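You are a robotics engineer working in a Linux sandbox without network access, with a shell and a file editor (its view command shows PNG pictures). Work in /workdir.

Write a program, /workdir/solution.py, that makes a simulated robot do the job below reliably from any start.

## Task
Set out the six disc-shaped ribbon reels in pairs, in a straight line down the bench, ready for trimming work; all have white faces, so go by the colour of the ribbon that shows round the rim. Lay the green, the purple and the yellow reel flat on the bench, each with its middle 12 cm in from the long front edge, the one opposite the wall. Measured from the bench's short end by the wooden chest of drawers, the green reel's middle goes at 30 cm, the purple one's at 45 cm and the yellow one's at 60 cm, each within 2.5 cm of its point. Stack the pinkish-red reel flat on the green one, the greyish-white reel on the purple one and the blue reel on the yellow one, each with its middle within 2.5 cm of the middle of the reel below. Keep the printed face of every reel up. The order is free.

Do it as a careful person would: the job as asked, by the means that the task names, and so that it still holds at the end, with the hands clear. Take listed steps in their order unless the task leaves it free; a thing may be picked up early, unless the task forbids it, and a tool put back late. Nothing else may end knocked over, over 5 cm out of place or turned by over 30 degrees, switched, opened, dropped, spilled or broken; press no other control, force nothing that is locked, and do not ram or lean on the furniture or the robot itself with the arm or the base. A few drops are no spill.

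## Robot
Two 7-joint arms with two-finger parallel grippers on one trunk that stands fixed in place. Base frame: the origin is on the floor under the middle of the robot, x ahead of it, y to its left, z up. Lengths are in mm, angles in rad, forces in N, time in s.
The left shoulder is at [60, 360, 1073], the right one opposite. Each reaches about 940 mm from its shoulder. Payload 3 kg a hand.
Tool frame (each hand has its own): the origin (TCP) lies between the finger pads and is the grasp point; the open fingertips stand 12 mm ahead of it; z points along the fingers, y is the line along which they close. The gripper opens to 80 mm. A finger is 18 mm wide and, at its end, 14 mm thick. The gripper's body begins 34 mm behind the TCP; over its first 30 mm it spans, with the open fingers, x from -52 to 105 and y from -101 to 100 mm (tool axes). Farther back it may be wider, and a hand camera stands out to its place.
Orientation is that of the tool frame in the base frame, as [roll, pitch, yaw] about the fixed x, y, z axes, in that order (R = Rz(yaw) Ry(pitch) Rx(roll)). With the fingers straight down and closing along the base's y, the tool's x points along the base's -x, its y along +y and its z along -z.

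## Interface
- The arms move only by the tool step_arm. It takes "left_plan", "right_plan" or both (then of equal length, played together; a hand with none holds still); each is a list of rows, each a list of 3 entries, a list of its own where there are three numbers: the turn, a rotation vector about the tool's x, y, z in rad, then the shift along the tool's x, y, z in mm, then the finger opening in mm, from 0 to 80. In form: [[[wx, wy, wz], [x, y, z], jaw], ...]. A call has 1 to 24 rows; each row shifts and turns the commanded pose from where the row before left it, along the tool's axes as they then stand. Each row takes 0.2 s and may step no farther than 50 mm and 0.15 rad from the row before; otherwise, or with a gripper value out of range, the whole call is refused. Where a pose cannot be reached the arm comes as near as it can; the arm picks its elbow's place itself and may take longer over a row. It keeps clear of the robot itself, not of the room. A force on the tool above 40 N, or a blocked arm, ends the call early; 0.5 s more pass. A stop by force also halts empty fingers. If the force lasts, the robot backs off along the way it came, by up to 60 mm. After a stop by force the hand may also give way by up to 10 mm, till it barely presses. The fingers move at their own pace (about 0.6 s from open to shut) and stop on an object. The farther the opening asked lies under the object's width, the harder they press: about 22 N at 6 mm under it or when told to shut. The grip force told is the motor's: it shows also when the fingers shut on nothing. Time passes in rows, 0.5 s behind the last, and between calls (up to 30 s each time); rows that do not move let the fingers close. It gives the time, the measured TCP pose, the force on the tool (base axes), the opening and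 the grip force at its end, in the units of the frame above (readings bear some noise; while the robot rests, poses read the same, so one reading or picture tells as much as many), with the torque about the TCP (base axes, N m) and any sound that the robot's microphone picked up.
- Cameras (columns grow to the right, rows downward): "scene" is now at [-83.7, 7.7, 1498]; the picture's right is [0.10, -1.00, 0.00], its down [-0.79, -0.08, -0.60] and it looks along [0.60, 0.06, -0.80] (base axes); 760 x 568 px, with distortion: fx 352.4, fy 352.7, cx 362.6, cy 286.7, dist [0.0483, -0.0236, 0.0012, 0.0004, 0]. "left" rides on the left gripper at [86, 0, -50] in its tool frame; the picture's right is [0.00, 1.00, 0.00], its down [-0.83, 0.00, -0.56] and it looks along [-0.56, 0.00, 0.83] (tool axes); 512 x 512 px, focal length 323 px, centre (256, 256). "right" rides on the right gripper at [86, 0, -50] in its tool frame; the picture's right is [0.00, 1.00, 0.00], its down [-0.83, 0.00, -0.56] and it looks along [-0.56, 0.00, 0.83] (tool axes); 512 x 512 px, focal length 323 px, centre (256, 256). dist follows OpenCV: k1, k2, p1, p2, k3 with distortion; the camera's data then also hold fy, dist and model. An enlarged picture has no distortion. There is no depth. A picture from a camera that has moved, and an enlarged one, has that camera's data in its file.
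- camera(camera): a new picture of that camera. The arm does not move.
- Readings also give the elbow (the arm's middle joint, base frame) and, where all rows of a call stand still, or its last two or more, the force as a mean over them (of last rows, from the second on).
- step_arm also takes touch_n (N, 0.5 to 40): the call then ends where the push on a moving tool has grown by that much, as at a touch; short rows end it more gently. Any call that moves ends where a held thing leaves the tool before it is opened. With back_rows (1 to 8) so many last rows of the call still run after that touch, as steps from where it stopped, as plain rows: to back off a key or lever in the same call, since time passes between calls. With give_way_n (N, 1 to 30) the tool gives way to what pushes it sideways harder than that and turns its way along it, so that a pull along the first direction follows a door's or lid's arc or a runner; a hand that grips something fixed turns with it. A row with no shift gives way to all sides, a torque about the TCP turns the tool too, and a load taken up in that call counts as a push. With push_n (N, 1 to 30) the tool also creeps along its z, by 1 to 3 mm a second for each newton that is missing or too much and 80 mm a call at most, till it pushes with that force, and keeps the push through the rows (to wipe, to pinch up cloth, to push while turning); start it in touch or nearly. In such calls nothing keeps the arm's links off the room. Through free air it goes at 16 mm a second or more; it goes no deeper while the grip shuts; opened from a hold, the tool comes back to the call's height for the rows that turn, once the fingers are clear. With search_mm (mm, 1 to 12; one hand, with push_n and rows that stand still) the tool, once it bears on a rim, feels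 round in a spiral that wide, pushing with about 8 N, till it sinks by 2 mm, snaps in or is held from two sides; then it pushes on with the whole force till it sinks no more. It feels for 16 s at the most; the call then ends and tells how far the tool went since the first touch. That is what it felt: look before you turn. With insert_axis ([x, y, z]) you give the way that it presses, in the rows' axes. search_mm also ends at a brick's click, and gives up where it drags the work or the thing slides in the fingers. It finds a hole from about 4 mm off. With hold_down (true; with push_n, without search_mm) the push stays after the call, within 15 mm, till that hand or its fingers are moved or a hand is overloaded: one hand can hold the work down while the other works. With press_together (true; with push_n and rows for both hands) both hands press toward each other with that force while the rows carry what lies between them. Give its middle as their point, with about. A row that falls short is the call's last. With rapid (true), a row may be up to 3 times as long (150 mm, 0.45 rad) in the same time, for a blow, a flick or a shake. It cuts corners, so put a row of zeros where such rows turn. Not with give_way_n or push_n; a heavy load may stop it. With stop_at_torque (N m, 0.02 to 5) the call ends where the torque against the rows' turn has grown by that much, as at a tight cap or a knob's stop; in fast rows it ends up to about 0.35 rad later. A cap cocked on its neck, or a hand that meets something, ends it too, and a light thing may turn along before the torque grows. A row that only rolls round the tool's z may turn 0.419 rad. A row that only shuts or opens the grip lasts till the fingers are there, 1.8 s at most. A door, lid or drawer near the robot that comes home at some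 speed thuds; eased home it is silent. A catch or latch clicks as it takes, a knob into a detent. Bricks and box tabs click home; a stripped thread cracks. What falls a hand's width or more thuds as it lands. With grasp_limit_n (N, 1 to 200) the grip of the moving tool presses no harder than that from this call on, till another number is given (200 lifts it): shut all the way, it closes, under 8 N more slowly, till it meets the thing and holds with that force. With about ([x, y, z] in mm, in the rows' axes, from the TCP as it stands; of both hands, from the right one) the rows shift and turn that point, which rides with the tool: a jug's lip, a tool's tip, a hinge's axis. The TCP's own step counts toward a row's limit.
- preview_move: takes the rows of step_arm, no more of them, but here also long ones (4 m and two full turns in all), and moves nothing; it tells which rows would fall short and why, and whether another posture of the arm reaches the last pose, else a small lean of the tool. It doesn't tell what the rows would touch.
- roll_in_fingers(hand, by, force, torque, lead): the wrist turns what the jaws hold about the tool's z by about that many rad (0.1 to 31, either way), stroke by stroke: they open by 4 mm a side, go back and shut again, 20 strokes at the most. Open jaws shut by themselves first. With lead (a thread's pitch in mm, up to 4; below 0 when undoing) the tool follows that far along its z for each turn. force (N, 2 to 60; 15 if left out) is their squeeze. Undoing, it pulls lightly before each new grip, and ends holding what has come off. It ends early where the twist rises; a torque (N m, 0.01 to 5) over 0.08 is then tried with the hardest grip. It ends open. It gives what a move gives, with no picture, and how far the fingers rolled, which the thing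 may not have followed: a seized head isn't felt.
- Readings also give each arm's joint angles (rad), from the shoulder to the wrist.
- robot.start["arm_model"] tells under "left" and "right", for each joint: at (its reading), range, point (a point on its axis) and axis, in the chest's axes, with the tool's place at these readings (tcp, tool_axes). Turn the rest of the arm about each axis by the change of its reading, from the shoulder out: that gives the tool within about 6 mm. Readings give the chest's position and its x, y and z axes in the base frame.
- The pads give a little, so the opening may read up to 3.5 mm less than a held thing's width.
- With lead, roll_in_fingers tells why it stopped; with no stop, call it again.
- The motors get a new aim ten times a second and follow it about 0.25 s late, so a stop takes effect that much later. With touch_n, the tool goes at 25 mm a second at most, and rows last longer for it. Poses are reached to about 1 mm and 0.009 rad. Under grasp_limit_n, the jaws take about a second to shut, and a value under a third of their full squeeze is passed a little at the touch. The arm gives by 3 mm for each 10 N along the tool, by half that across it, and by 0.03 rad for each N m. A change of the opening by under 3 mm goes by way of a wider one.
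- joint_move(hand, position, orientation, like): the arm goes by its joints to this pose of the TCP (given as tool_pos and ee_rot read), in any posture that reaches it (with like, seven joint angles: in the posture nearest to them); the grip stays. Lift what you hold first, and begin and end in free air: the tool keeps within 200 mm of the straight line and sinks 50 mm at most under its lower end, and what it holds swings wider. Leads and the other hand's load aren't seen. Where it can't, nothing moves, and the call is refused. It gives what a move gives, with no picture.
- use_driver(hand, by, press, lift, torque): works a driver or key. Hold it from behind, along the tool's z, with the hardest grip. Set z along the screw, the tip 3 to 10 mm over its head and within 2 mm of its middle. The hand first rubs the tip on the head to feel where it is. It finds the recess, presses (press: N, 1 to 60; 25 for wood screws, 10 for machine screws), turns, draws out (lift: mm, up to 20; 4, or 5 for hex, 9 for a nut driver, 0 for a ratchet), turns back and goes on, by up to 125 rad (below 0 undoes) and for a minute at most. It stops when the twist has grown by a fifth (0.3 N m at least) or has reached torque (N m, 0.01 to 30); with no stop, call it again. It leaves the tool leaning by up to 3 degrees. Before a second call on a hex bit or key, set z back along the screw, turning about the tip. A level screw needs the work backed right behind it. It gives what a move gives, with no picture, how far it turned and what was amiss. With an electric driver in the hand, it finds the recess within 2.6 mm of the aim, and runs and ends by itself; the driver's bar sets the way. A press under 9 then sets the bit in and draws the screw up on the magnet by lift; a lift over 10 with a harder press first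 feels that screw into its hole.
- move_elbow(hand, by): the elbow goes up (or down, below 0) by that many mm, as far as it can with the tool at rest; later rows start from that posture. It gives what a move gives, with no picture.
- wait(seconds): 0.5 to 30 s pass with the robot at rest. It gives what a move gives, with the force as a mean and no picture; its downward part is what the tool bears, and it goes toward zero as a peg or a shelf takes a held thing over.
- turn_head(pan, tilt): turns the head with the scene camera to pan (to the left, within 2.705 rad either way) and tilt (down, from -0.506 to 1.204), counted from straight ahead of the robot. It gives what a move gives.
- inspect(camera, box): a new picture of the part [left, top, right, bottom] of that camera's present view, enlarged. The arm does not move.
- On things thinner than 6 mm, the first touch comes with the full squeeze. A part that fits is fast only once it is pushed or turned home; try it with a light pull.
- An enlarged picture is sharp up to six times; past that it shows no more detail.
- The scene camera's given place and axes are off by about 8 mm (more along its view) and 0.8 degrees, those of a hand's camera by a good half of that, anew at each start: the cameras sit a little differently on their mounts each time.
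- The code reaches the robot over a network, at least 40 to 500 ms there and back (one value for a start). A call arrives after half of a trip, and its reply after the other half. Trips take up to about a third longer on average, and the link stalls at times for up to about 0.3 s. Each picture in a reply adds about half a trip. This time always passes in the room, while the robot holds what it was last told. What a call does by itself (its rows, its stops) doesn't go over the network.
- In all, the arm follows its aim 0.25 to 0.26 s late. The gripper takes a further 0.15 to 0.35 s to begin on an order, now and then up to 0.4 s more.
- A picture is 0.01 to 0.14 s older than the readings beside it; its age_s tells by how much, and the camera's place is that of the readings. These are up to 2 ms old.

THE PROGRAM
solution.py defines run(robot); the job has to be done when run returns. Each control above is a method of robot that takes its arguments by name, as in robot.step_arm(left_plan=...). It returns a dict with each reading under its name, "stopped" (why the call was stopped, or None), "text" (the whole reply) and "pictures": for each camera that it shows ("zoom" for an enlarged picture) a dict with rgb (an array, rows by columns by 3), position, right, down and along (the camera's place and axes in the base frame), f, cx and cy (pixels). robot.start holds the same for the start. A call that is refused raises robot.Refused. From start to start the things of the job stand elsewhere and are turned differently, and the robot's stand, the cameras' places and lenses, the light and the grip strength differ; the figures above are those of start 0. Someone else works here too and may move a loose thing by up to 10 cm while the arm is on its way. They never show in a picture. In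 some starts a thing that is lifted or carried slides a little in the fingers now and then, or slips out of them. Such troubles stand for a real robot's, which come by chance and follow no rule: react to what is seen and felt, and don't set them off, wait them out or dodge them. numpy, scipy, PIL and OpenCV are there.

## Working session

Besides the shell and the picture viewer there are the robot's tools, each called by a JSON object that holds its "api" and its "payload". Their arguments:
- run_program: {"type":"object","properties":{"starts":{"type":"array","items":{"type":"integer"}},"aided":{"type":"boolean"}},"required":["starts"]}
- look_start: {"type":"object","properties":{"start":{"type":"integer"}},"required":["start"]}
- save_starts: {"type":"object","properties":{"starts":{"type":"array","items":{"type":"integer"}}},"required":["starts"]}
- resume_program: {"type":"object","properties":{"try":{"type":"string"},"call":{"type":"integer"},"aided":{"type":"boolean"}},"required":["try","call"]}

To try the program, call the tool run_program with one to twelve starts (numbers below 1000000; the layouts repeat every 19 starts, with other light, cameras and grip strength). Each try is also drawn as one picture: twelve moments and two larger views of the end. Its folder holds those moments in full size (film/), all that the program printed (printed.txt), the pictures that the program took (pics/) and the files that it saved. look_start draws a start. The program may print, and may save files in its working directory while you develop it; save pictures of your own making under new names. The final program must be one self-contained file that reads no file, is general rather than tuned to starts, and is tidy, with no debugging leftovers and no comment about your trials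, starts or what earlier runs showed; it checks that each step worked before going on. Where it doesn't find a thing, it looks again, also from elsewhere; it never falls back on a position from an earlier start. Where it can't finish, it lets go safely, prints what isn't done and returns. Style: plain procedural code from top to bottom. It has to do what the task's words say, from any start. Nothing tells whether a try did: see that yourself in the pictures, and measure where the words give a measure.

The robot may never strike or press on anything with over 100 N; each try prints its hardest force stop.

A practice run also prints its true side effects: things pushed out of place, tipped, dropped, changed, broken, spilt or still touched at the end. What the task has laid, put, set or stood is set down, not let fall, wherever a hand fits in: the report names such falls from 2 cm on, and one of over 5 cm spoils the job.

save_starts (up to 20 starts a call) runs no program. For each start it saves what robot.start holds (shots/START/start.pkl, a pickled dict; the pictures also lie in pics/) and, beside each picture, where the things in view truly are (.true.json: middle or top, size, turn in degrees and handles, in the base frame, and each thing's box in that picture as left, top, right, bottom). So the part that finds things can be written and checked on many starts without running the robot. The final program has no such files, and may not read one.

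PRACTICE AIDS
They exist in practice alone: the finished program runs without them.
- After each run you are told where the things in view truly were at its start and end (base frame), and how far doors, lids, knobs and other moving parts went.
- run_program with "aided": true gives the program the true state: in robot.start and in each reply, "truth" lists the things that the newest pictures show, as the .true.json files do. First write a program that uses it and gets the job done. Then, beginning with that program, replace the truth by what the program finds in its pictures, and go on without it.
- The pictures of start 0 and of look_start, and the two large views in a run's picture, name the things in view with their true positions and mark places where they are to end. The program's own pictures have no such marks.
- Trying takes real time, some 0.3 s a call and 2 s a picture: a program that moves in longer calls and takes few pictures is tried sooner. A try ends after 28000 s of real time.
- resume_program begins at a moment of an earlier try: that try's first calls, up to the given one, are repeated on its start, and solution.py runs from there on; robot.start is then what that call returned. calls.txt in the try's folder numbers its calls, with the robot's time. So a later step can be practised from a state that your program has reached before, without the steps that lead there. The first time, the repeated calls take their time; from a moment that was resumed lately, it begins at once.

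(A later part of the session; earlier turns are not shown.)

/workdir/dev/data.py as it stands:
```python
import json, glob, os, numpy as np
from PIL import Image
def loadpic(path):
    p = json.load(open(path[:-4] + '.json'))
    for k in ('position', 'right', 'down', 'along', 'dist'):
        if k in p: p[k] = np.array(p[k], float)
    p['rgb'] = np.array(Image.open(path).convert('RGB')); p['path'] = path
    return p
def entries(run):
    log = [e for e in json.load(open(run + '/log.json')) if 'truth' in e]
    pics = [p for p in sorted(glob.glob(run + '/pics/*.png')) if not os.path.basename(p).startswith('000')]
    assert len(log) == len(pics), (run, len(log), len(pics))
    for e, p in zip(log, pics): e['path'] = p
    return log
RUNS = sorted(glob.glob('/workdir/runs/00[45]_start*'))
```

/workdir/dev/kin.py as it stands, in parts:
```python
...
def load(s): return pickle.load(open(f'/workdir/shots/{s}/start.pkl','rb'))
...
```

View /tmp/a.png

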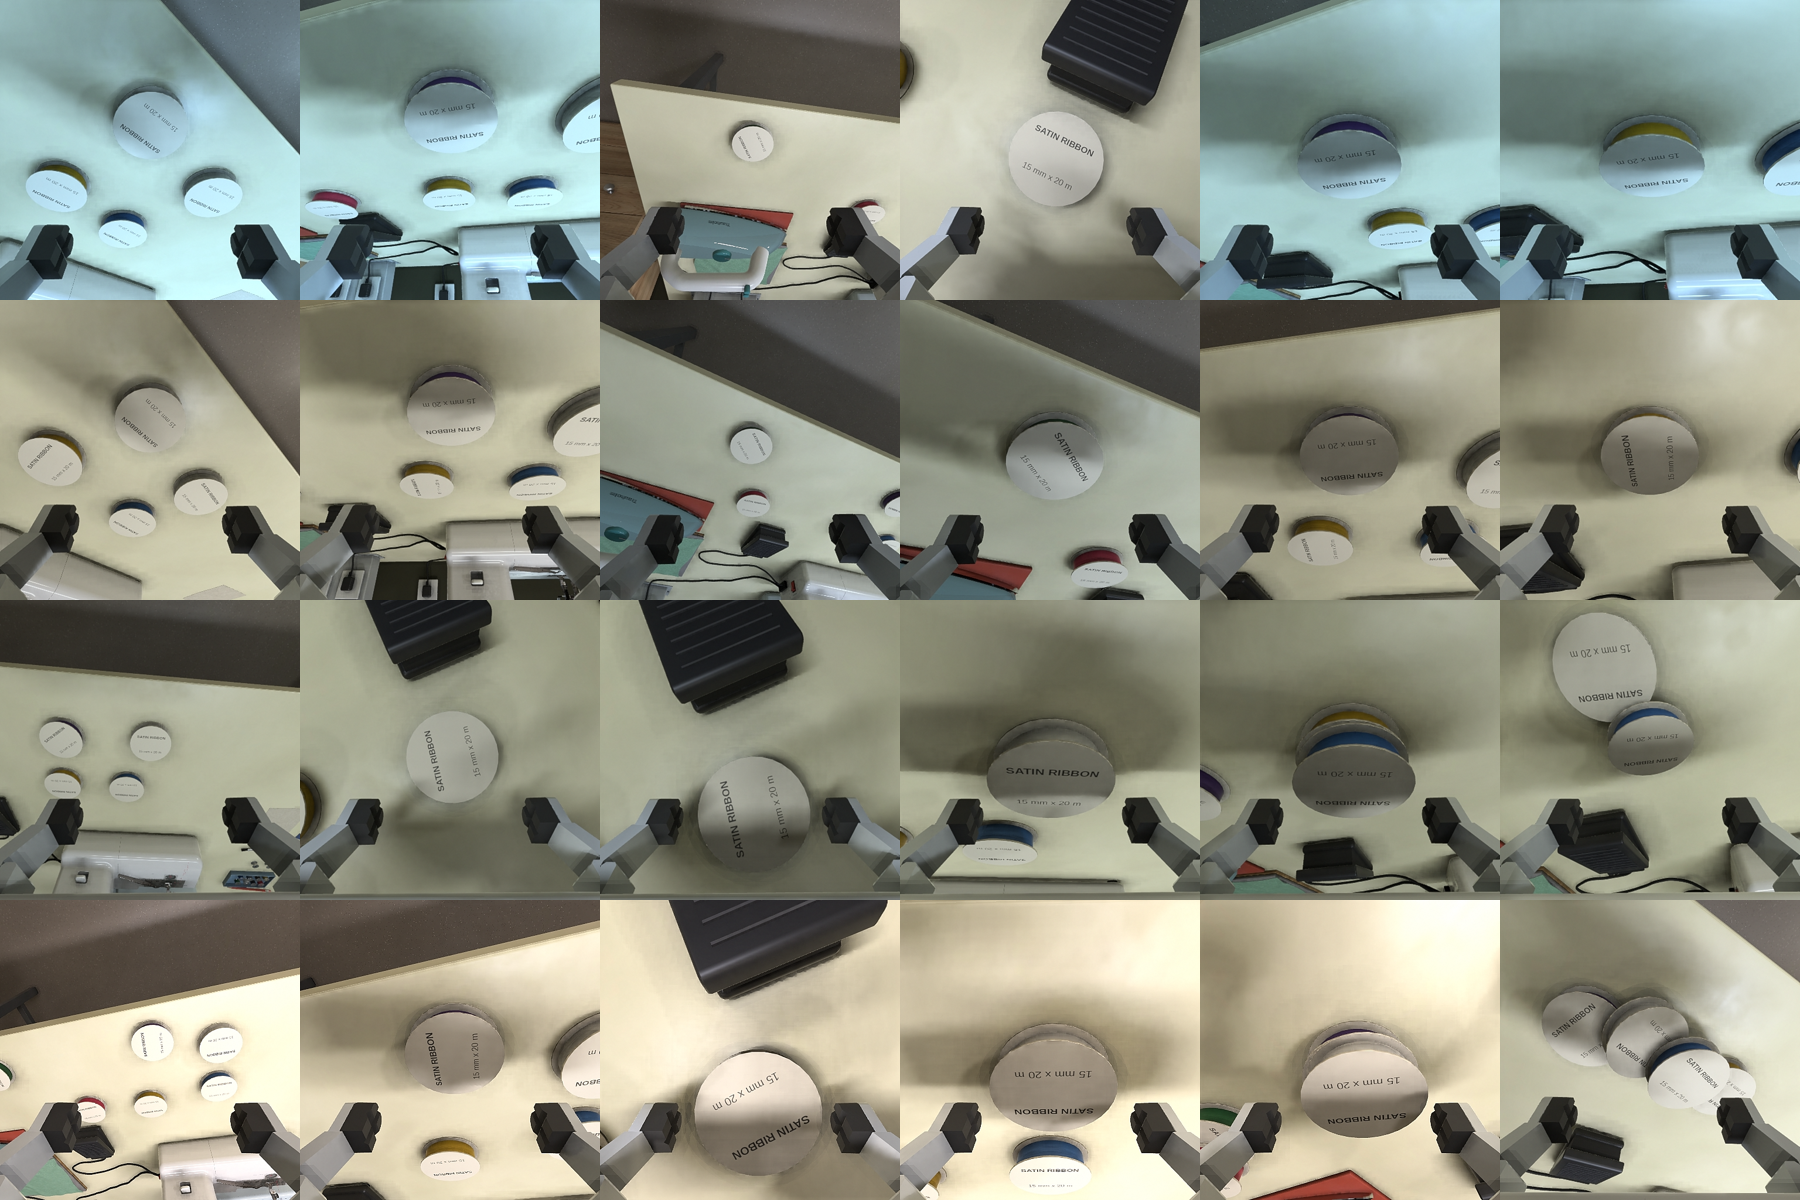

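```bash
cd /workdir/dev; cat > vis.py <<'E'
import cv2
import numpy as np
from scipy.optimize import least_squares, linear_sum_assignment
from scipy.spatial.transform import Rotation

RADIUS, THICK = 36.0, 18.0
UP = np.array([0.0, 0.0, 1.0])

def make_view(picture, fix=np.zeros(6)):
    axes = np.array([picture["right"], picture["down"], picture["along"]], float)
    rgb = cv2.GaussianBlur(np.asarray(picture["rgb"], np.float32), (0, 0), 0.8)
    view = {"given": (np.array(picture["position"], float), axes), "f": picture["f"],
            "middle": np.array([picture["cx"], picture["cy"]]) - 0.5, "rgb": rgb}
    return corrected(view, fix)

def corrected(view, fix):
    position, axes = view["given"]
    return dict(view, position=position + fix[:3] @ axes, axes=Rotation.from_rotvec(fix[3:6]).as_matrix().T @ axes)

def project(view, points):
    local = (points - view["position"]) @ view["axes"].T
    return view["middle"] + view["f"] * local[..., :2] / np.maximum(local[..., 2:], 1.0)

def on_plane(view, pixels, point, normal=UP):
    xy = (pixels - view["middle"]) / view["f"]
    rays = xy @ view["axes"][:2] + view["axes"][2]
    return view["position"] + rays * ((point - view["position"]) @ normal / (rays @ normal))[..., None]

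def in_picture(view, pixels, margin=2):
    size = np.array(view["rgb"].shape[1::-1])
    return np.all((pixels >= margin) & (pixels <= size - 1 - margin), axis=-1)

def sample(view, pixels):
    flat = np.clip(pixels, -9, 9999).astype(np.float32).reshape(-1, pixels.shape[-2], 2)
    out = cv2.remap(view["rgb"], flat, None, cv2.INTER_LINEAR, borderMode=cv2.BORDER_REPLICATE)
    return out.reshape(pixels.shape[:-1] + (3,))

def plane_axes(normal):
    first = np.cross([0.0, 1.0, 0.0], normal)
    first /= np.linalg.norm(first)
    return np.array([first, np.cross(normal, first)])

def circle(centre, normal, radius=RADIUS, count=72):
    angles = np.arange(count) * 2 * np.pi / count
    return centre + radius * np.c_[np.cos(angles), np.sin(angles)] @ plane_axes(normal)

OPP = np.array([[0.33, 0.33, 0.33], [-0.6, -0.6, 1.2], [0.5, -0.5, 0.0]], np.float32)

def ring_peaks(view, centre, normal, half, radii, least):
    """Candidates"""
    axes = plane_axes(normal)
    a, b = np.meshgrid(np.arange(-half[0], half[0] + 1.0), np.arange(-half[1], half[1] + 1.0), indexing="ij")
    grid = centre + a[..., None] * axes[0] + b[..., None] * axes[1]
    pixels = project(view, grid)
    tone = np.log(sample(view, pixels) + 10) @ OPP.T
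    tone = cv2.GaussianBlur(tone, (0, 0), 0.7)
    da, db = np.gradient(tone, axis=(0, 1))
    weight = in_picture(view, pixels) / ((da ** 2 + db ** 2).sum(-1) + 0.015 ** 2)
    fields = [((da ** 2 - db ** 2).sum(-1) * weight).astype(np.float32), (2 * (da * db).sum(-1) * weight).astype(np.float32)]
    scores = []
    for radius in radii:
        a, b = np.mgrid[-48:49, -48:49]
        off = np.hypot(a, b) - radius
        ring = np.exp(-off ** 2 / 1.5)
        ring = ring / ring.sum()
        angle = 2 * np.arctan2(b, a)
        scores.append(sum(cv2.filter2D(f, -1, (ring * k(angle)).astype(np.float32), borderType=cv2.BORDER_CONSTANT) for f, k in zip(fields, (np.cos, np.sin))))
    scores = np.array(scores)
    best = scores.max(0)
    peaks = []
    for i, j in np.argwhere((best > least) & (best >= cv2.dilate(best, np.ones((9, 9))))):
        scale = RADIUS / radii[scores[:, i, j].argmax()]
        peaks.append((float(best[i, j]), view["position"] + (grid[i, j] - view["position"]) * scale, normal))
    return peaks

def rim_pixels(view, centre, normal, reach):
    rim = project(view, circle(centre, normal))
    along = np.roll(rim, -1, 0) - np.roll(rim, 1, 0)
    across = along[:, ::-1] * [1, -1] / np.linalg.norm(along, axis=1, keepdims=True)
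    along = across[:, ::-1] * [1, -1]
    steps = np.arange(-reach - 1, reach + 1.01, 0.25)
    lines = rim[:, None] + steps[:, None] * across[:, None]
    rgb = np.mean([sample(view, lines + k * along[:, None]) for k in (-1, 0, 1)], axis=0)
    tone = (rgb / (rgb.mean(1, keepdims=True) + 10)) @ OPP.T
    slope = np.linalg.norm(tone[:, 4:] - tone[:, :-4], axis=2)
    steps = steps[2:-2]
    peak = (slope[:, 1:-1] >= slope[:, :-2]) & (slope[:, 1:-1] > slope[:, 2:]) & (slope[:, 1:-1] > 0.012)
    rank = peak * np.minimum(slope[:, 1:-1], 0.06) * np.exp(-(steps[1:-1] / reach) ** 2)
    k = rank.argmax(1) + 1
    rows = np.arange(len(rim))
    left, top, right = (slope[rows, k + d] for d in (-1, 0, 1))
    offset = steps[k] + 0.125 * (left - right) / np.minimum(left - 2 * top + right, -1e-6)
    good = (rank.max(1) > 0) & in_picture(view, rim, 3)
    return (rim + offset[:, None] * across)[good], across[good]

def rim_errors(view, pixels, across, centre, normal):
    spokes = on_plane(view, pixels, centre, normal) - centre
    nearest = centre + RADIUS * spokes / np.linalg.norm(spokes, axis=1, keepdims=True)
    return ((pixels - project(view, nearest)) * across).sum(1)

def fit_face(view, centre, normal, tilted=False):
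    def unpack(x):
        n = np.r_[x[3:], 1.0] if tilted else normal
        return x[:3], n / np.linalg.norm(n)
    x = np.r_[centre, normal[:2] / normal[2]] if tilted else np.array(centre)
    scale = view["f"] / np.linalg.norm(centre - view["position"])
    for reach in (max(2.5, 2 * scale), 2.0, 1.5):
        pixels, across = rim_pixels(view, *unpack(x), reach)
        if len(pixels) < 24:
            return None
        x = least_squares(lambda x: rim_errors(view, pixels, across, *unpack(x)), x, loss="cauchy", f_scale=0.25 * reach, x_scale="jac", max_nfev=15).x
    centre, normal = unpack(x)
    errors = rim_errors(view, pixels, across, centre, normal)
    close = np.abs(errors) < 0.7
    return {"centre": centre, "normal": normal, "support": close.sum() / 72, "rim": (pixels[close], across[close]), "view": view, "rms": np.sqrt(np.mean(errors[close] ** 2))}
E
cat > t1.py <<'E'
from data import *; from vis import *
import time, sys, pickle
out=[]
for r in RUNS:
    for e in entries(r):
        if e['tag']=='scene': continue
        v=make_view(loadpic(e['path'])); t0=time.time()
        T=[(np.array(t['centre'])+9*UP,t['tilt']) for t in e['truth'] if 'tilt' in t]
        if e['tag']=='zoom':
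            mid=on_plane(v,np.array([380.,284]),np.array([0,0,800.])); half=(280,380); radii=[35.5,36.5]
        else:
            mid=on_plane(v,np.array([256.,256]),np.array([0,0,798.])); half=(220,220); radii=np.arange(34,44,1.)
        P=sorted(ring_peaks(v,mid,UP,half,radii,0.2),key=lambda p:-p[0])[:16]
        for s,c,n in P:
            f=fit_face(v,c,n)
            if f is None: continue
            uv=project(v,f['centre'])
            best=min(T,key=lambda t:np.linalg.norm(project(v,t[0])-uv))
            out.append(dict(run=r,tag=e['tag'],path=e['path'],s=s,sup=f['support'],rms=f['rms'],c=f['centre'],t=best[0],tilt=best[1],inside=in_picture(v,project(v,circle(f['centre'],UP))).mean()))
    print(r,time.time()-t0)
pickle.dump(out,open('/tmp/t1.pkl','wb'))
E
time python3 t1.py; python3 -c "import matplotlib; print('mpl')"
```

```text
/workdir/runs/004_start1 1.0838732719421387
/workdir/runs/004_start2 0.6872491836547852
/workdir/runs/004_start7 0.7038371562957764
/workdir/runs/005_start12 1.849107027053833
/workdir/runs/005_start16 0.9239139556884766
/workdir/runs/005_start3 0.9345662593841553
/workdir/runs/005_start5 0.9238667488098145
/workdir/runs/005_start8 0.9467959403991699
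/workdir/runs/005_start9 0.9226105213165283
real	7m13.199s
user	6m52.213s
sys	0m18.847s
Traceback (most recent call last):
  File "<string>", line 1, in <module>
    import matplotlib; print('mpl')
    ^^^^^^^^^^^^^^^^^
ModuleNotFoundError: No module named 'matplotlib'
```

```bash
cd /workdir/dev; cat > a1.py <<'E'
import pickle, numpy as np, collections
from data import *
out=pickle.load(open('/tmp/t1.pkl','rb'))
for kind in ('zoom','cal','look','near'):
    O=[o for o in out if o['tag'].startswith(kind) and o['inside']==1]
    by=collections.defaultdict(list)
    for o in O: by[(o['path'],tuple(o['t']))].append(o)
    good=[];bad=[]
    for k,L in by.items():
        near=[o for o in L if np.linalg.norm((o['c']-o['t'])[:2])<35 and abs(o['c'][2]-o['t'][2])<25]
        b=max(near,key=lambda o:o['sup']*o['s']) if near else None
        if b and b['tilt']==0: good.append(b)
        bad+=[o for o in L if o not in near] if False else [o for o in L if not any(o is n for n in near)]
    pc=[0,1,5,25,50,100]
    print(kind,len(good),'s',np.percentile([g['s'] for g in good],pc).round(2),'sup',np.percentile([g['sup'] for g in good],pc).round(2),'rms',np.percentile([g['rms'] for g in good],[50,95]).round(2))
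    print('   bad',len(bad),np.percentile([g['s'] for g in bad],[50,90,99,100]).round(2),np.percentile([g['sup'] for g in bad],[50,90,99,100]).round(2))
    for r in RUNS:
        for cam in (('zoom',) if kind=='zoom' else ('left','right')):
            G=[g for g in good if g['run']==r and g['tag'].endswith(cam)]
            if kind in ('zoom',) and G:
                E=np.array([g['c']-g['t'] for g in G]); print('   ',r[-8:],cam,len(G),E.mean(0).round(1),E.std(0).round(1),np.ptp(E[:,2]).round(1), np.min([g['sup'] for g in G]).round(2))
    for g in sorted(good,key=lambda g:g['sup'])[:4]: print('   low',g['path'][14:],round(g['s'],2),round(g['sup'],2),g['t'],(g['c']-g['t']).round(1))
    for g in sorted(bad,key=lambda g:-g['sup'])[:4]: print('   high',g['path'][14:],round(g['s'],2),round(g['sup'],2),g['t'],g['tilt'],(g['c']-g['t']).round(1))
E
python3 a1.py
```

```text
zoom 483 s [0.36 0.4  0.45 0.61 0.81 0.91] sup [0.31 0.38 0.47 0.87 1.   1.  ] rms [0.23 0.35]
   bad 1557 [0.35 0.52 0.81 0.91] [0.43 0.57 0.96 1.  ]
    4_start1 zoom 59 [  5.1   3.4 -11.6] [2.5 2.  6.8] 20.6 0.47
    4_start2 zoom 47 [  2.1 -26.6 -14.4] [7.4 1.3 9. ] 32.7 0.54
    4_start7 zoom 57 [  5.5 -16.9  -4.3] [7.6 1.7 4.9] 22.7 0.58
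    _start12 zoom 41 [ -7.9  -6.1 -16. ] [4.1 2.  8.4] 22.4 0.92
    _start16 zoom 52 [ 7.8 -1.  11.3] [5.5 1.8 4.4] 17.3 0.39
    5_start3 zoom 58 [ 2.8 -2.9  6.1] [9.1 2.6 6.7] 42.1 0.31
    5_start5 zoom 60 [  6.4  -3.6 -11.1] [10.7  1.8  9.3] 41.8 0.47
    5_start8 zoom 49 [ 12.4 -12.4  14.3] [ 7.6  3.  10.4] 36.7 0.31
    5_start9 zoom 60 [-8.5 -8.8 -0.5] [5.1 1.3 6.1] 22.5 0.47
   low 005_start3/pics/177_zoom.png 0.46 0.31 [ 660. -150.  798.] [-20.8  -7.5   9.2]
   low 005_start8/pics/226_zoom.png 0.47 0.31 [706. -58. 798.] [ -0.4 -17.2  18. ]
   low 005_start3/pics/122_zoom.png 0.46 0.36 [ 660. -150.  798.] [-26.7  -5.7  16.4]
   low 005_start8/pics/227_zoom.png 0.47 0.36 [706. -58. 798.] [  2.3 -15.4  13.5]
   high 005_start8/pics/044_zoom.png 0.82 1.0 [810. 200. 798.] 0 [ 10.5 -12.2  27.5]
   high 005_start8/pics/064_zoom.png 0.82 1.0 [810. 200. 798.] 0 [ 10.3 -12.2  27.6]
   high 005_start8/pics/007_zoom.png 0.83 0.99 [810. 200. 798.] 0 [ 10.4 -12.2  27.6]
   high 005_start8/pics/087_zoom.png 0.82 0.99 [810. 200. 798.] 0 [ 10.5 -12.2  27.5]
cal 276 s [0.23 0.28 0.45 0.73 0.82 0.92] sup [0.35 0.45 0.59 0.9  0.99 1.  ] rms [0.24 0.33]
   bad 934 [0.27 0.36 0.51 0.56] [0.33 0.46 0.56 0.62]
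   low 005_start12/pics/017_left.png 0.25 0.35 [ 743. -109.  798.] [-23.3 -17.2  -6.5]
   low 005_start5/pics/017_left.png 0.35 0.39 [808.  73. 798.] [-13.8  10.6 -13. ]
   low 005_start9/pics/029_right.png 0.47 0.43 [810. 200. 798.] [ -4.1 -22.  -16.4]
   low 004_start7/pics/035_right.png 0.31 0.46 [860. -30. 798.] [-13.8 -25.1   2.7]
   high 004_start7/pics/027_right.png 0.27 0.62 [860. -30. 798.] 0 [ 96.2 -19.8 -15.5]
   high 005_start12/pics/037_right.png 0.41 0.62 [ 743. -109.  798.] 0 [111.4  70.  -15.5]
   high 004_start7/pics/027_right.png 0.33 0.6 [860. -30. 798.] 0 [ 71.6 -17.5  -2.7]
   high 005_start9/pics/034_right.png 0.27 0.6 [800.  62. 798.] 0 [ 36.1 -90.8  31.4]
look 133 s [0.24 0.3  0.36 0.55 0.71 0.89] sup [0.29 0.3  0.35 0.57 0.88 1.  ] rms [0.3  0.37]
   bad 626 [0.28 0.38 0.49 0.53] [0.28 0.44 0.56 0.62]
   low 005_start3/pics/182_right.png 0.43 0.29 [ 660. -150.  798.] [-8.5 -4.1 -6.6]
   low 005_start3/pics/213_left.png 0.39 0.29 [660. 150. 798.] [-2.4  5.3 -8.1]
   low 005_start12/pics/088_left.png 0.32 0.31 [774. 269. 798.] [ -8.2 -10.   -8.1]
   low 005_start8/pics/213_left.png 0.4 0.31 [711.  99. 798.] [-9.7  0.8 -3.7]
   high 005_start9/pics/048_right.png 0.47 0.62 [800.  62. 798.] 0 [ 64.2 -53.7  -8.2]
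   high 005_start12/pics/068_right.png 0.37 0.61 [ 743. -109.  798.] 0 [151.7  85.3   7.1]
   high 005_start16/pics/199_left.png 0.38 0.61 [762. 151. 817.] 0 [121.7 -52.9  -1.4]
   high 005_start12/pics/126_left.png 0.3 0.6 [741. 161. 798.] 0 [ 192.9 -201.7   -3.1]
near 87 s [0.25 0.28 0.35 0.49 0.66 0.89] sup [0.24 0.26 0.31 0.38 0.54 1.  ] rms [0.32 0.39]
   bad 413 [0.28 0.37 0.47 0.56] [0.25 0.36 0.52 0.58]
   low 005_start12/pics/181_left.png 0.25 0.24 [ 660. -100.  817.] [ 3.5 -3.5 -5.7]
   low 005_start16/pics/201_left.png 0.47 0.26 [760. 150. 798.] [ 3.   1.2 -2.5]
   low 005_start5/pics/171_right.png 0.5 0.26 [ 710. -200.  798.] [-12.4  -3.2   6.1]
   low 005_start8/pics/184_right.png 0.5 0.28 [ 710. -200.  798.] [-10.1  -2.4   1. ]
   high 005_start3/pics/071_left.png 0.36 0.58 [760.  70. 798.] 0 [95.2  4.8  7.6]
   high 005_start3/pics/071_left.png 0.33 0.56 [760.  70. 798.] 0 [ 95.5 -13.9   7.5]
   high 005_start3/pics/071_left.png 0.34 0.54 [760.  70. 798.] 0 [166.4 -48.7  -3.3]
   high 005_start5/pics/202_left.png 0.54 0.54 [708. 103. 817.] 0 [162.3 -76.8 -24. ]
```

```bash
cd /workdir/dev; cat > v1.py <<'E'
from data import *; from vis import *
W=Image.new('RGB',(1536,1024))
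for i,(r,k) in enumerate([(3,0),(4,3),(5,2),(6,4),(7,5),(8,1)]):
    e=[e for e in entries(RUNS[r]) if e['tag'].startswith('near')][k]
    pic=loadpic(e['path']); v=make_view(pic)
    T=[np.array(t['centre'])+9*UP for t in e['truth'] if 'tilt' in t]
    t=min(T,key=lambda t:np.linalg.norm(project(v,t)-[256,330]))
    P=sorted(ring_peaks(v,t,UP,(70,70),np.arange(33,40,1.),0.2),key=lambda p:-p[0])
    f=fit_face(v,P[0][1],UP); g=fit_face(v,f['centre'],UP,True); g=fit_face(v,g['centre'],g['normal'],True)
    print(round(P[0][0],2),(P[0][1]-t).round(1),(f['centre']-t).round(1),round(f['support'],2),(g['centre']-t).round(1),g['normal'].round(3),round(g['support'],2))
    im=cv2.resize(pic['rgb'],None,fx=2,fy=2,interpolation=cv2.INTER_CUBIC)
    for p in project(v,circle(f['centre'],UP)): cv2.circle(im,tuple(int(round(a)) for a in p*2+.5),1,(255,0,0),-1)
    for p in f['rim'][0]: cv2.circle(im,tuple(int(round(a)) for a in p*2+.5),1,(0,255,0),-1)
    u=(project(v,f['centre'])*2).astype(int)
    W.paste(Image.fromarray(im).crop((u[0]-256,u[1]-270,u[0]+256,u[1]+242)),(512*(i%3),512*(i//3)))
W.save('/tmp/a.png')
E
python3 v1.py
```

```text
0.75 [3. 2. 0.] [1.8 1.9 0.6] 0.69 [1.9 1.8 0.1] [-0.018 -0.006  1.   ] 0.99
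0.62 [-5.9 -0.4 -5. ] [-5.3 -0.2 -5.5] 0.44 [-2.3  0.2 -7.9] [-0.035 -0.005  0.999] 0.65
0.68 [-1.   1.3 -6.7] [-0.7  2.  -6.6] 0.33 [  1.9   2.  -10.1] [-0.057 -0.005  0.998] 0.67
0.8 [ 0.2 -0.6 -6.7] [ 1.  -1.1 -7.4] 0.78 [ 1.2 -1.2 -7.8] [-0.014  0.     1.   ] 0.97
0.82 [-2. -1.  0.] [-1.5 -1.5 -0.6] 0.76 [-1.2 -1.3 -0.9] [-0.006  0.013  1.   ] 0.94
0.73 [ 2. -5.  0.] [ 2.1 -5.2  0.5] 0.97 [ 2.1 -5.2  0.5] [0.002 0.001 1.   ] 0.96
```

View /tmp/a.png

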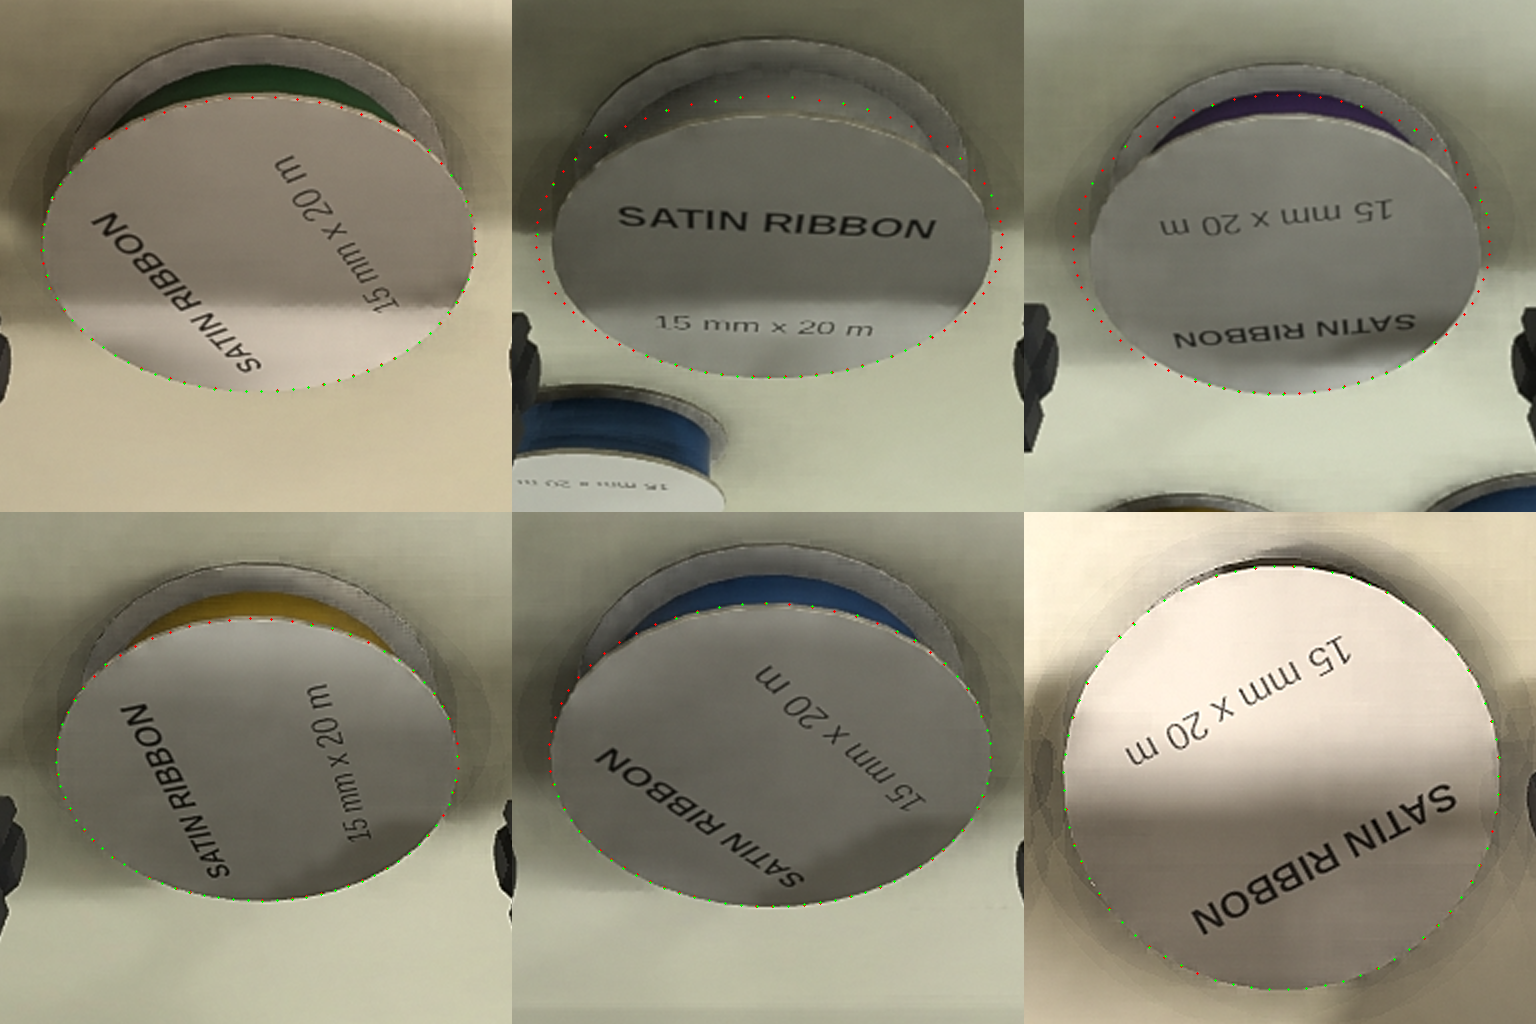

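```bash
cd /workdir/dev; cat > vis.py <<'E'
import cv2
import numpy as np
from scipy.optimize import least_squares, linear_sum_assignment
from scipy.spatial.transform import Rotation

RADIUS, THICK, FLANGE = 36.0, 18.0, 0.8
UP = np.array([0.0, 0.0, 1.0])
TONES = np.array([[0.33, 0.33, 0.33], [-0.6, -0.6, 1.2], [0.5, -0.5, 0.0]], np.float32)
RIM_POINTS = 72


def unit(vectors):
    return vectors / np.linalg.norm(vectors, axis=-1, keepdims=True)


def make_view(picture, fix):
    """A smoothed picture together with its camera, corrected for the mounting error."""
    axes = np.array([picture["right"], picture["down"], picture["along"]], float)
    return corrected({"given": (np.array(picture["position"], float), axes), "f": picture["f"],
                      "middle": np.array([picture["cx"], picture["cy"]]) - 0.5,
                      "rgb": cv2.GaussianBlur(np.asarray(picture["rgb"], np.float32), (0, 0), 0.8)}, fix)


def corrected(view, fix):
    """fix: the camera's shift and turn in its own axes, and how far bright things bloom (px)."""
    position, axes = view["given"]
    return dict(view, position=position + fix[:3] @ axes, bloom=fix[6],
                axes=Rotation.from_rotvec(fix[3:6]).as_matrix().T @ axes)


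def project(view, points):
    local = (points - view["position"]) @ view["axes"].T
    return view["middle"] + view["f"] * local[..., :2] / np.maximum(local[..., 2:], 1.0)


def on_plane(view, pixels, point, normal=UP):
    rays = (pixels - view["middle"]) / view["f"] @ view["axes"][:2] + view["axes"][2]
    return view["position"] + rays * ((point - view["position"]) @ normal / (rays @ normal))[..., None]


def in_picture(view, pixels):
    return np.all((pixels >= 3) & (pixels <= np.array(view["rgb"].shape[1::-1]) - 4), axis=-1)


def sample(view, pixels):
    rows = np.clip(pixels, -9, 9999).astype(np.float32).reshape(-1, pixels.shape[-2], 2)
    rgb = cv2.remap(view["rgb"], rows, None, cv2.INTER_LINEAR, borderMode=cv2.BORDER_REPLICATE)
    return rgb.reshape(pixels.shape[:-1] + (3,))


def plane_axes(normal):
    first = unit(np.cross([0.0, 1.0, 0.0], normal))
    return np.array([first, np.cross(normal, first)])


def spokes(normal, count=RIM_POINTS):
    angles = np.arange(count) * 2 * np.pi / count
    return np.c_[np.cos(angles), np.sin(angles)] @ plane_axes(normal)


def ring_peaks(view, middle, normal, half, depth):
    """Places near a plane, within depth of it, where edges form a ring of a reel's size."""
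    axes = plane_axes(normal)
    grid = middle + np.stack(np.mgrid[-half[0]:half[0], -half[1]:half[1]], -1) @ axes
    pixels = project(view, grid)
    tone = cv2.GaussianBlur(np.log(sample(view, pixels) + 10) @ TONES.T, (0, 0), 0.7)
    da, db = np.gradient(tone, axis=(0, 1))
    slope = da + 1j * db
    field = (slope ** 2).sum(-1) * in_picture(view, pixels) / ((np.abs(slope) ** 2).sum(-1) + 0.015 ** 2)
    size = [cv2.getOptimalDFTSize(n + 50) for n in field.shape]
    spectrum = np.fft.fft2(field, size)
    offset = np.add.outer(np.fft.fftfreq(size[0], 1 / size[0]), 1j * np.fft.fftfreq(size[1], 1 / size[1]))
    distance, turn = np.abs(offset), np.exp(-2j * np.angle(offset))
    spread = min(RADIUS * depth / abs((view["position"] - middle) @ normal), 9.0)
    radii = np.linspace(RADIUS - spread, RADIUS + spread, int(2 * spread / 1.2) + 2)
    scores = []
    for radius in radii:
        ring = np.exp(-np.minimum((distance - radius) ** 2 / 1.5, 50))
        scores.append(np.fft.ifft2(spectrum * np.fft.fft2(turn * ring / ring.sum())).real)
    scores = np.array(scores)[:, :field.shape[0], :field.shape[1]]
    best = scores.max(0)
    peaks = []
    for i, j in np.argwhere((best > 0.3) & (best >= cv2.dilate(best, np.ones((9, 9))))):
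        scale = RADIUS / radii[scores[:, i, j].argmax()]
        peaks.append((best[i, j], view["position"] + (grid[i, j] - view["position"]) * scale, normal))
    return sorted(peaks, key=lambda peak: -peak[0])


def outline(view, centre, normal, outward):
    """The face's outline in the picture; on the near side the flange's edge belongs to it."""
    near = outward @ (view["position"] - centre) > RADIUS
    return project(view, centre + RADIUS * outward - FLANGE * near[:, None] * normal)


def rim_pixels(view, centre, normal, reach):
    """Edge points within reach (px) of the expected outline, with their outward directions."""
    rim = outline(view, centre, normal, spokes(normal))
    ring = project(view, centre + RADIUS * spokes(normal))
    along = unit(np.roll(ring, -1, 0) - np.roll(ring, 1, 0))
    across = along[:, ::-1] * [-1, 1]
    steps = np.arange(-reach - 1, reach + 1.01, 0.25)
    lines = rim[:, None] + steps[:, None] * across[:, None]
    rgb = np.mean([sample(view, lines + k * along[:, None]) for k in (-1, 0, 1)], axis=0)
    tone = rgb / (rgb.mean(1, keepdims=True) + 10) @ TONES.T
    slope = np.linalg.norm(tone[:, 4:] - tone[:, :-4], axis=2)
    before, here, after, steps = slope[:, :-2], slope[:, 1:-1], slope[:, 2:], steps[3:-3]
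    rank = ((here >= before) & (here > after) & (here > 0.012)) * np.minimum(here, 0.06) * np.exp(-(steps / reach) ** 2)
    between = 0.125 * (before - after) / np.minimum(before - 2 * here + after, -1e-6)
    offset = (steps + between)[np.arange(len(rim)), rank.argmax(1)]
    good = (rank.max(1) > 0) & in_picture(view, rim)
    return (rim + offset[:, None] * across)[good], across[good]


def rim_errors(view, rim, centre, normal):
    pixels, across = rim
    outward = unit(on_plane(view, pixels, centre, normal) - centre)
    return ((pixels - outline(view, centre, normal, outward)) * across).sum(1) - view["bloom"]


def fit_face(view, centre, normal, tilted=False):
    """Fits a reel's face to the edges; support is the share of its outline that they bear out."""
    def unpack(x):
        return x[:3], unit(np.r_[x[3:], 1.0]) if tilted else normal

    x = np.r_[centre, normal[:2] / normal[2]] if tilted else centre
    grain = max(0.7, 0.4 * view["f"] / np.linalg.norm(centre - view["position"]))
    for reach in (5, 3.5, 2.5) + (2.5,) * tilted:
        rim = rim_pixels(view, *unpack(x), reach * grain)
        if len(rim[0]) < RIM_POINTS / 3:
            return None
        x = least_squares(lambda x: rim_errors(view, rim, *unpack(x)), x, loss="cauchy",
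                          f_scale=0.25 * reach * grain, x_scale="jac", max_nfev=8).x
    centre, normal = unpack(x)
    close = np.abs(rim_errors(view, rim, centre, normal)) < grain
    return {"centre": centre, "normal": normal, "support": close.sum() / RIM_POINTS,
            "rim": (rim[0][close], rim[1][close]), "view": view}


def flat_faces(view, middle, half, depth):
    faces = []
    for score, centre, normal in ring_peaks(view, middle, UP, half, depth)[:14]:
        if all(np.linalg.norm(on_plane(view, project(view, centre), f["centre"]) - f["centre"]) > 50 for f in faces):
            face = fit_face(view, centre, normal)
            if face and face["support"] > 0.7:
                face['score'] = score
                faces.append(face)
    return faces


def adjust_camera(faces, owners, places, freedom):
    """Finds the camera's mounting error, and the places of the faces (on one level) that it saw."""
    priors = np.r_[8, 8, 14, 0.016, 0.016, 0.016, 0.4, np.full(1 + 2 * len(places), freedom)]

    def moved(x):
        return places + np.c_[x[8:].reshape(-1, 2), np.full(len(places), x[7])]

    def errors(x):
        return [rim_errors(corrected(face["view"], x[:7]), face["rim"], moved(x)[owner], UP)
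                for face, owner in zip(faces, owners)]

    x = np.zeros(len(priors))
    for loss in ("soft_l1", "cauchy"):
        x = least_squares(lambda x: np.concatenate([0.4 * e for e in errors(x)] + [x / priors]), x,
                          loss=loss, f_scale=0.6, x_scale=priors, max_nfev=25).x
    return x[:7], moved(x), np.array([np.median(np.abs(e)) for e in errors(x)])
E
cat > t2.py <<'E'
from data import *; from vis import *
import time, sys, pickle
from multiprocessing import Pool
cv2.setNumThreads(1)
def one(r):
    txt=''; res={}
    L=entries(r); allp=[]
    for hand in ('left','right'):
        faces=[];owners=[];places=[];T=[];cnt=[]
        t0=time.time()
        for e in L:
            if e['tag']!='cal_'+hand: continue
            v=make_view(loadpic(e['path']),np.zeros(7))
            T+=[np.array(t['centre'])+9*UP for t in e['truth'] if 'tilt' in t]
            mid=on_plane(v,np.array([256.,256]),np.array([0,0,798.]))
            F=flat_faces(v,mid,(230,230),25); cnt.append(len(F))
            for f in F:
                if f['support']<0.8: continue
                c=on_plane(v,project(v,f['centre']),798*UP)
                d=[np.linalg.norm(c-p) for p in places]
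                if not d or min(d)>35: places.append(c); owners.append(len(places)-1)
                else: owners.append(int(np.argmin(d)))
                faces.append(f)
        t1=time.time()
        fix,pl,err=adjust_camera(faces,owners,np.array(places),50)
        txt+=f"{r[-8:]} {hand} {cnt} fix {fix[:3].round(1)} {np.degrees(fix[3:6]).round(2)} {fix[6]:.2f} err {err.max():.2f} z {pl[0,2]:.1f} t {t1-t0:.0f} {time.time()-t1:.0f} "+' '.join(f"{owners.count(i)}:{(p-min(T,key=lambda t:np.linalg.norm(t-p)))[:2].round(1)}" for i,p in enumerate(pl))+'\n'
        res[hand]=fix; allp+=[p for i,p in enumerate(pl) if owners.count(i)>=2]
    allp=np.array(allp); allp[:,2]=allp[:,2].mean()
    faces=[]
    for e in [e for e in L if e['tag']=='zoom'][2:4]:
        v=make_view(loadpic(e['path']),np.zeros(7))
        faces+=flat_faces(v,on_plane(v,np.array([380.,284]),800*UP),(280,380),40)
    F=[];O=[]
    for f in faces:
        d=np.linalg.norm(allp-on_plane(f['view'],project(f['view'],f['centre']),allp[0]),axis=1)
        if d.min()<50: F.append(f);O.append(d.argmin())
    fix,pl,err=adjust_camera(F,O,allp,0.7)
    txt+=f"   scene {len(faces)} {len(F)} fix {fix[:3].round(1)} {np.degrees(fix[3:6]).round(2)} {fix[6]:.2f} err {err.round(2)}"
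    res['scene']=fix; res['top']=allp[0,2]
    print(txt,flush=True); return r,res
if __name__=='__main__':
    pickle.dump(dict(Pool(2).map(one,RUNS,1)),open('/tmp/cal.pkl','wb'))
E
export OMP_NUM_THREADS=1 OPENBLAS_NUM_THREADS=1; time python3 t2.py
```

```text
4_start1 left [5, 4, 3, 3, 4, 4] fix [-0.4 -4.1  6. ] [-0.12 -0.18  0.16] -0.25 err 0.30 z 798.8 t 3 1 6:[-0.  1.] 3:[0.  1.1] 6:[0.2 1.1] 4:[0.1 1.3] 4:[0.3 1.3]
4_start1 right [1, 1, 1, 1, 1, 1] fix [-2.5  0.4 -3.5] [-0.19 -0.3  -0.1 ] -0.27 err 0.16 z 798.1 t 2 0 6:[0.8 0.8]
   scene 6 6 fix [  0.6  -1.9 -10. ] [ 0.42  0.1  -0.43] -0.24 err [0.11 0.11 0.11 0.1  0.09 0.11]
4_start2 left [4, 4, 2, 2, 4, 3] fix [-1.3  1.2 -2.6] [-0.37  0.22 -0.47] -0.29 err 0.21 z 798.0 t 4 0 3:[-0.4  0.5] 6:[-0.6  0.4] 5:[-0.4  0.4] 4:[-0.2  0.6]
4_start2 right [2, 2, 2, 2, 2, 2] fix [-3.9 -1.8 -2. ] [0.   0.28 0.08] -0.31 err 0.20 z 799.0 t 3 0 6:[-0.1  1. ] 6:[0.  1.1]
   scene 4 4 fix [-1.1 -3.3 -6.5] [ 0.36 -1.44 -0.  ] -0.14 err [0.13 0.16 0.09 0.12]
4_start7 left [4, 2, 4, 4, 2, 3] fix [ 0.8 -3.   0.9] [0.33 0.15 0.05] -0.31 err 0.24 z 799.1 t 3 0 3:[-0.8  0.9] 6:[-0.7  0.9] 4:[-0.9  0.8] 6:[-0.8  0.8]
4_start7 right [2, 2, 1, 1, 2, 2] fix [ 2.3 -0.1 -2.4] [ 0.08 -0.07  0.12] -0.31 err 0.24 z 798.0 t 3 0 6:[-0.2  1.6] 4:[0.2 1.6]
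   scene 7 7 fix [-7.7  2.  -5.6] [ 0.08 -0.54 -0.78] -0.31 err [0.13 0.12 0.12 0.09 0.11 0.12 0.09]
_start12 left [4, 4, 2, 2, 4, 3] fix [ 1.  -1.2  8.1] [ 0.22  0.45 -0.08] -0.25 err 0.25 z 798.7 t 3 0 6:[ 1.1 -0.2] 3:[ 1.2 -0. ] 6:[ 1.4 -0.1] 4:[1.3 0.1]
_start12 right [2, 2, 1, 1, 2, 2] fix [-2.  -1.1 -0.2] [ 0.21 -0.21 -0.01] -0.30 err 0.20 z 797.9 t 3 0 6:[ 0.9 -0.8] 4:[ 0.7 -0.4]
   scene 6 6 fix [-2.9 -7.8  0.7] [ 0.74 -0.21 -0.07] -0.26 err [0.1  0.09 0.09 0.09 0.08 0.07]
_start16 left [4, 2, 4, 4, 2, 2] fix [-1.2  5.2 -6.5] [0.14 0.05 0.34] -0.23 err 0.19 z 798.1 t 3 1 3:[-0.5 -0.5] 6:[-0.6 -0.4] 2:[-0.7 -0.5] 5:[-0.4 -0.5]
_start16 right [1, 2, 1, 1, 2, 1] fix [ 0.8 -2.5  2.5] [ 0.44 -0.34 -0.09] -0.22 err 0.18 z 798.4 t 3 0 6:[-1.3  0.3] 1:[-1.5  0.5]
   scene 6 5 fix [3.3 8.7 1. ] [-0.45 -0.21  0.19] -0.27 err [0.13 0.12 0.11 0.11 0.1 ]
5_start3 left [4, 4, 4, 2, 3, 5] fix [ -2.9   2.9 -11.3] [ 0.07  0.11 -0.27] -0.25 err 0.26 z 798.1 t 3 1 4:[ 1.1 -0.1] 6:[ 1.1 -0.2] 5:[ 1.4 -0.1] 4:[ 1. -0.] 1:[ 1.7 -0.2]
5_start3 right [1, 1, 1, 1, 1, 1] fix [-1.7 -1.5  2.9] [-0.24  0.18 -0.01] -0.26 err 0.17 z 797.9 t 3 0 6:[ 0.7 -1.4]
   scene 6 5 fix [-1.2 -2.1 -3.8] [-0.57  0.02  0.07] -0.19 err [0.1  0.07 0.11 0.14 0.12]
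5_start5 left [4, 2, 4, 4, 2, 3] fix [ 1.1  3.3 -7.6] [ 0.13 -0.07 -0.26] -0.31 err 0.28 z 798.3 t 2 1 6:[-0.3  0.4] 3:[-0.4  0.4] 4:[-0.3  0.1] 6:[-0.2  0.2]
5_start5 right [2, 2, 1, 1, 2, 2] fix [1.2 0.  4.5] [-0.14  0.29  0.3 ] -0.28 err 0.33 z 797.8 t 3 0 6:[0.6 0.6] 4:[0.2 0.2]
   scene 6 6 fix [ 1.1  3.  -9.5] [ 0.36 -0.31 -0.34] -0.34 err [0.12 0.1  0.13 0.08 0.09 0.08]
5_start8 left [4, 4, 3, 3, 4, 3] fix [ 1.  -0.1  0.5] [-0.34  0.55  0.34] -0.35 err 0.31 z 797.7 t 3 1 3:[-0.6  0.4] 6:[-0.5  0.5] 6:[-0.5  0.7] 4:[-0.9  0.5] 2:[-0.4  1.1]
5_start8 right [1, 1, 1, 1, 1, 1] fix [-0.5  3.3 -0.7] [-0.02  0.24 -0.4 ] -0.14 err 0.27 z 798.6 t 3 0 6:[0.2 1. ]
   scene 6 6 fix [-0.5 11.   5.8] [-0.86 -0.57 -0.25] -0.26 err [0.11 0.13 0.13 0.11 0.12 0.09]
5_start9 left [5, 4, 3, 3, 4, 4] fix [-2.7  4.7  1.8] [ 0.18 -0.34  0.04] -0.29 err 0.22 z 797.7 t 3 1 3:[-0.4 -0.6] 6:[-0.5 -0.7] 4:[-0.4 -0.5] 5:[-0.2 -0.6] 2:[-0.3 -0.6]
5_start9 right [2, 3, 1, 1, 3, 2] fix [ 0.9  5.7 -5.4] [ 0.03  0.2  -0.28] -0.38 err 0.29 z 798.4 t 3 0 6:[-0.8  0.1] 3:[-1.  -0.1] 2:[-1.3 -0.6]
   scene 7 7 fix [-2.  -6.2  8.5] [-0.   -0.4   0.02] -0.32 err [0.1  0.1  0.1  0.12 0.12 0.16 0.09]
real	0m39.786s
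user	1m0.450s
sys	0m11.393s
```

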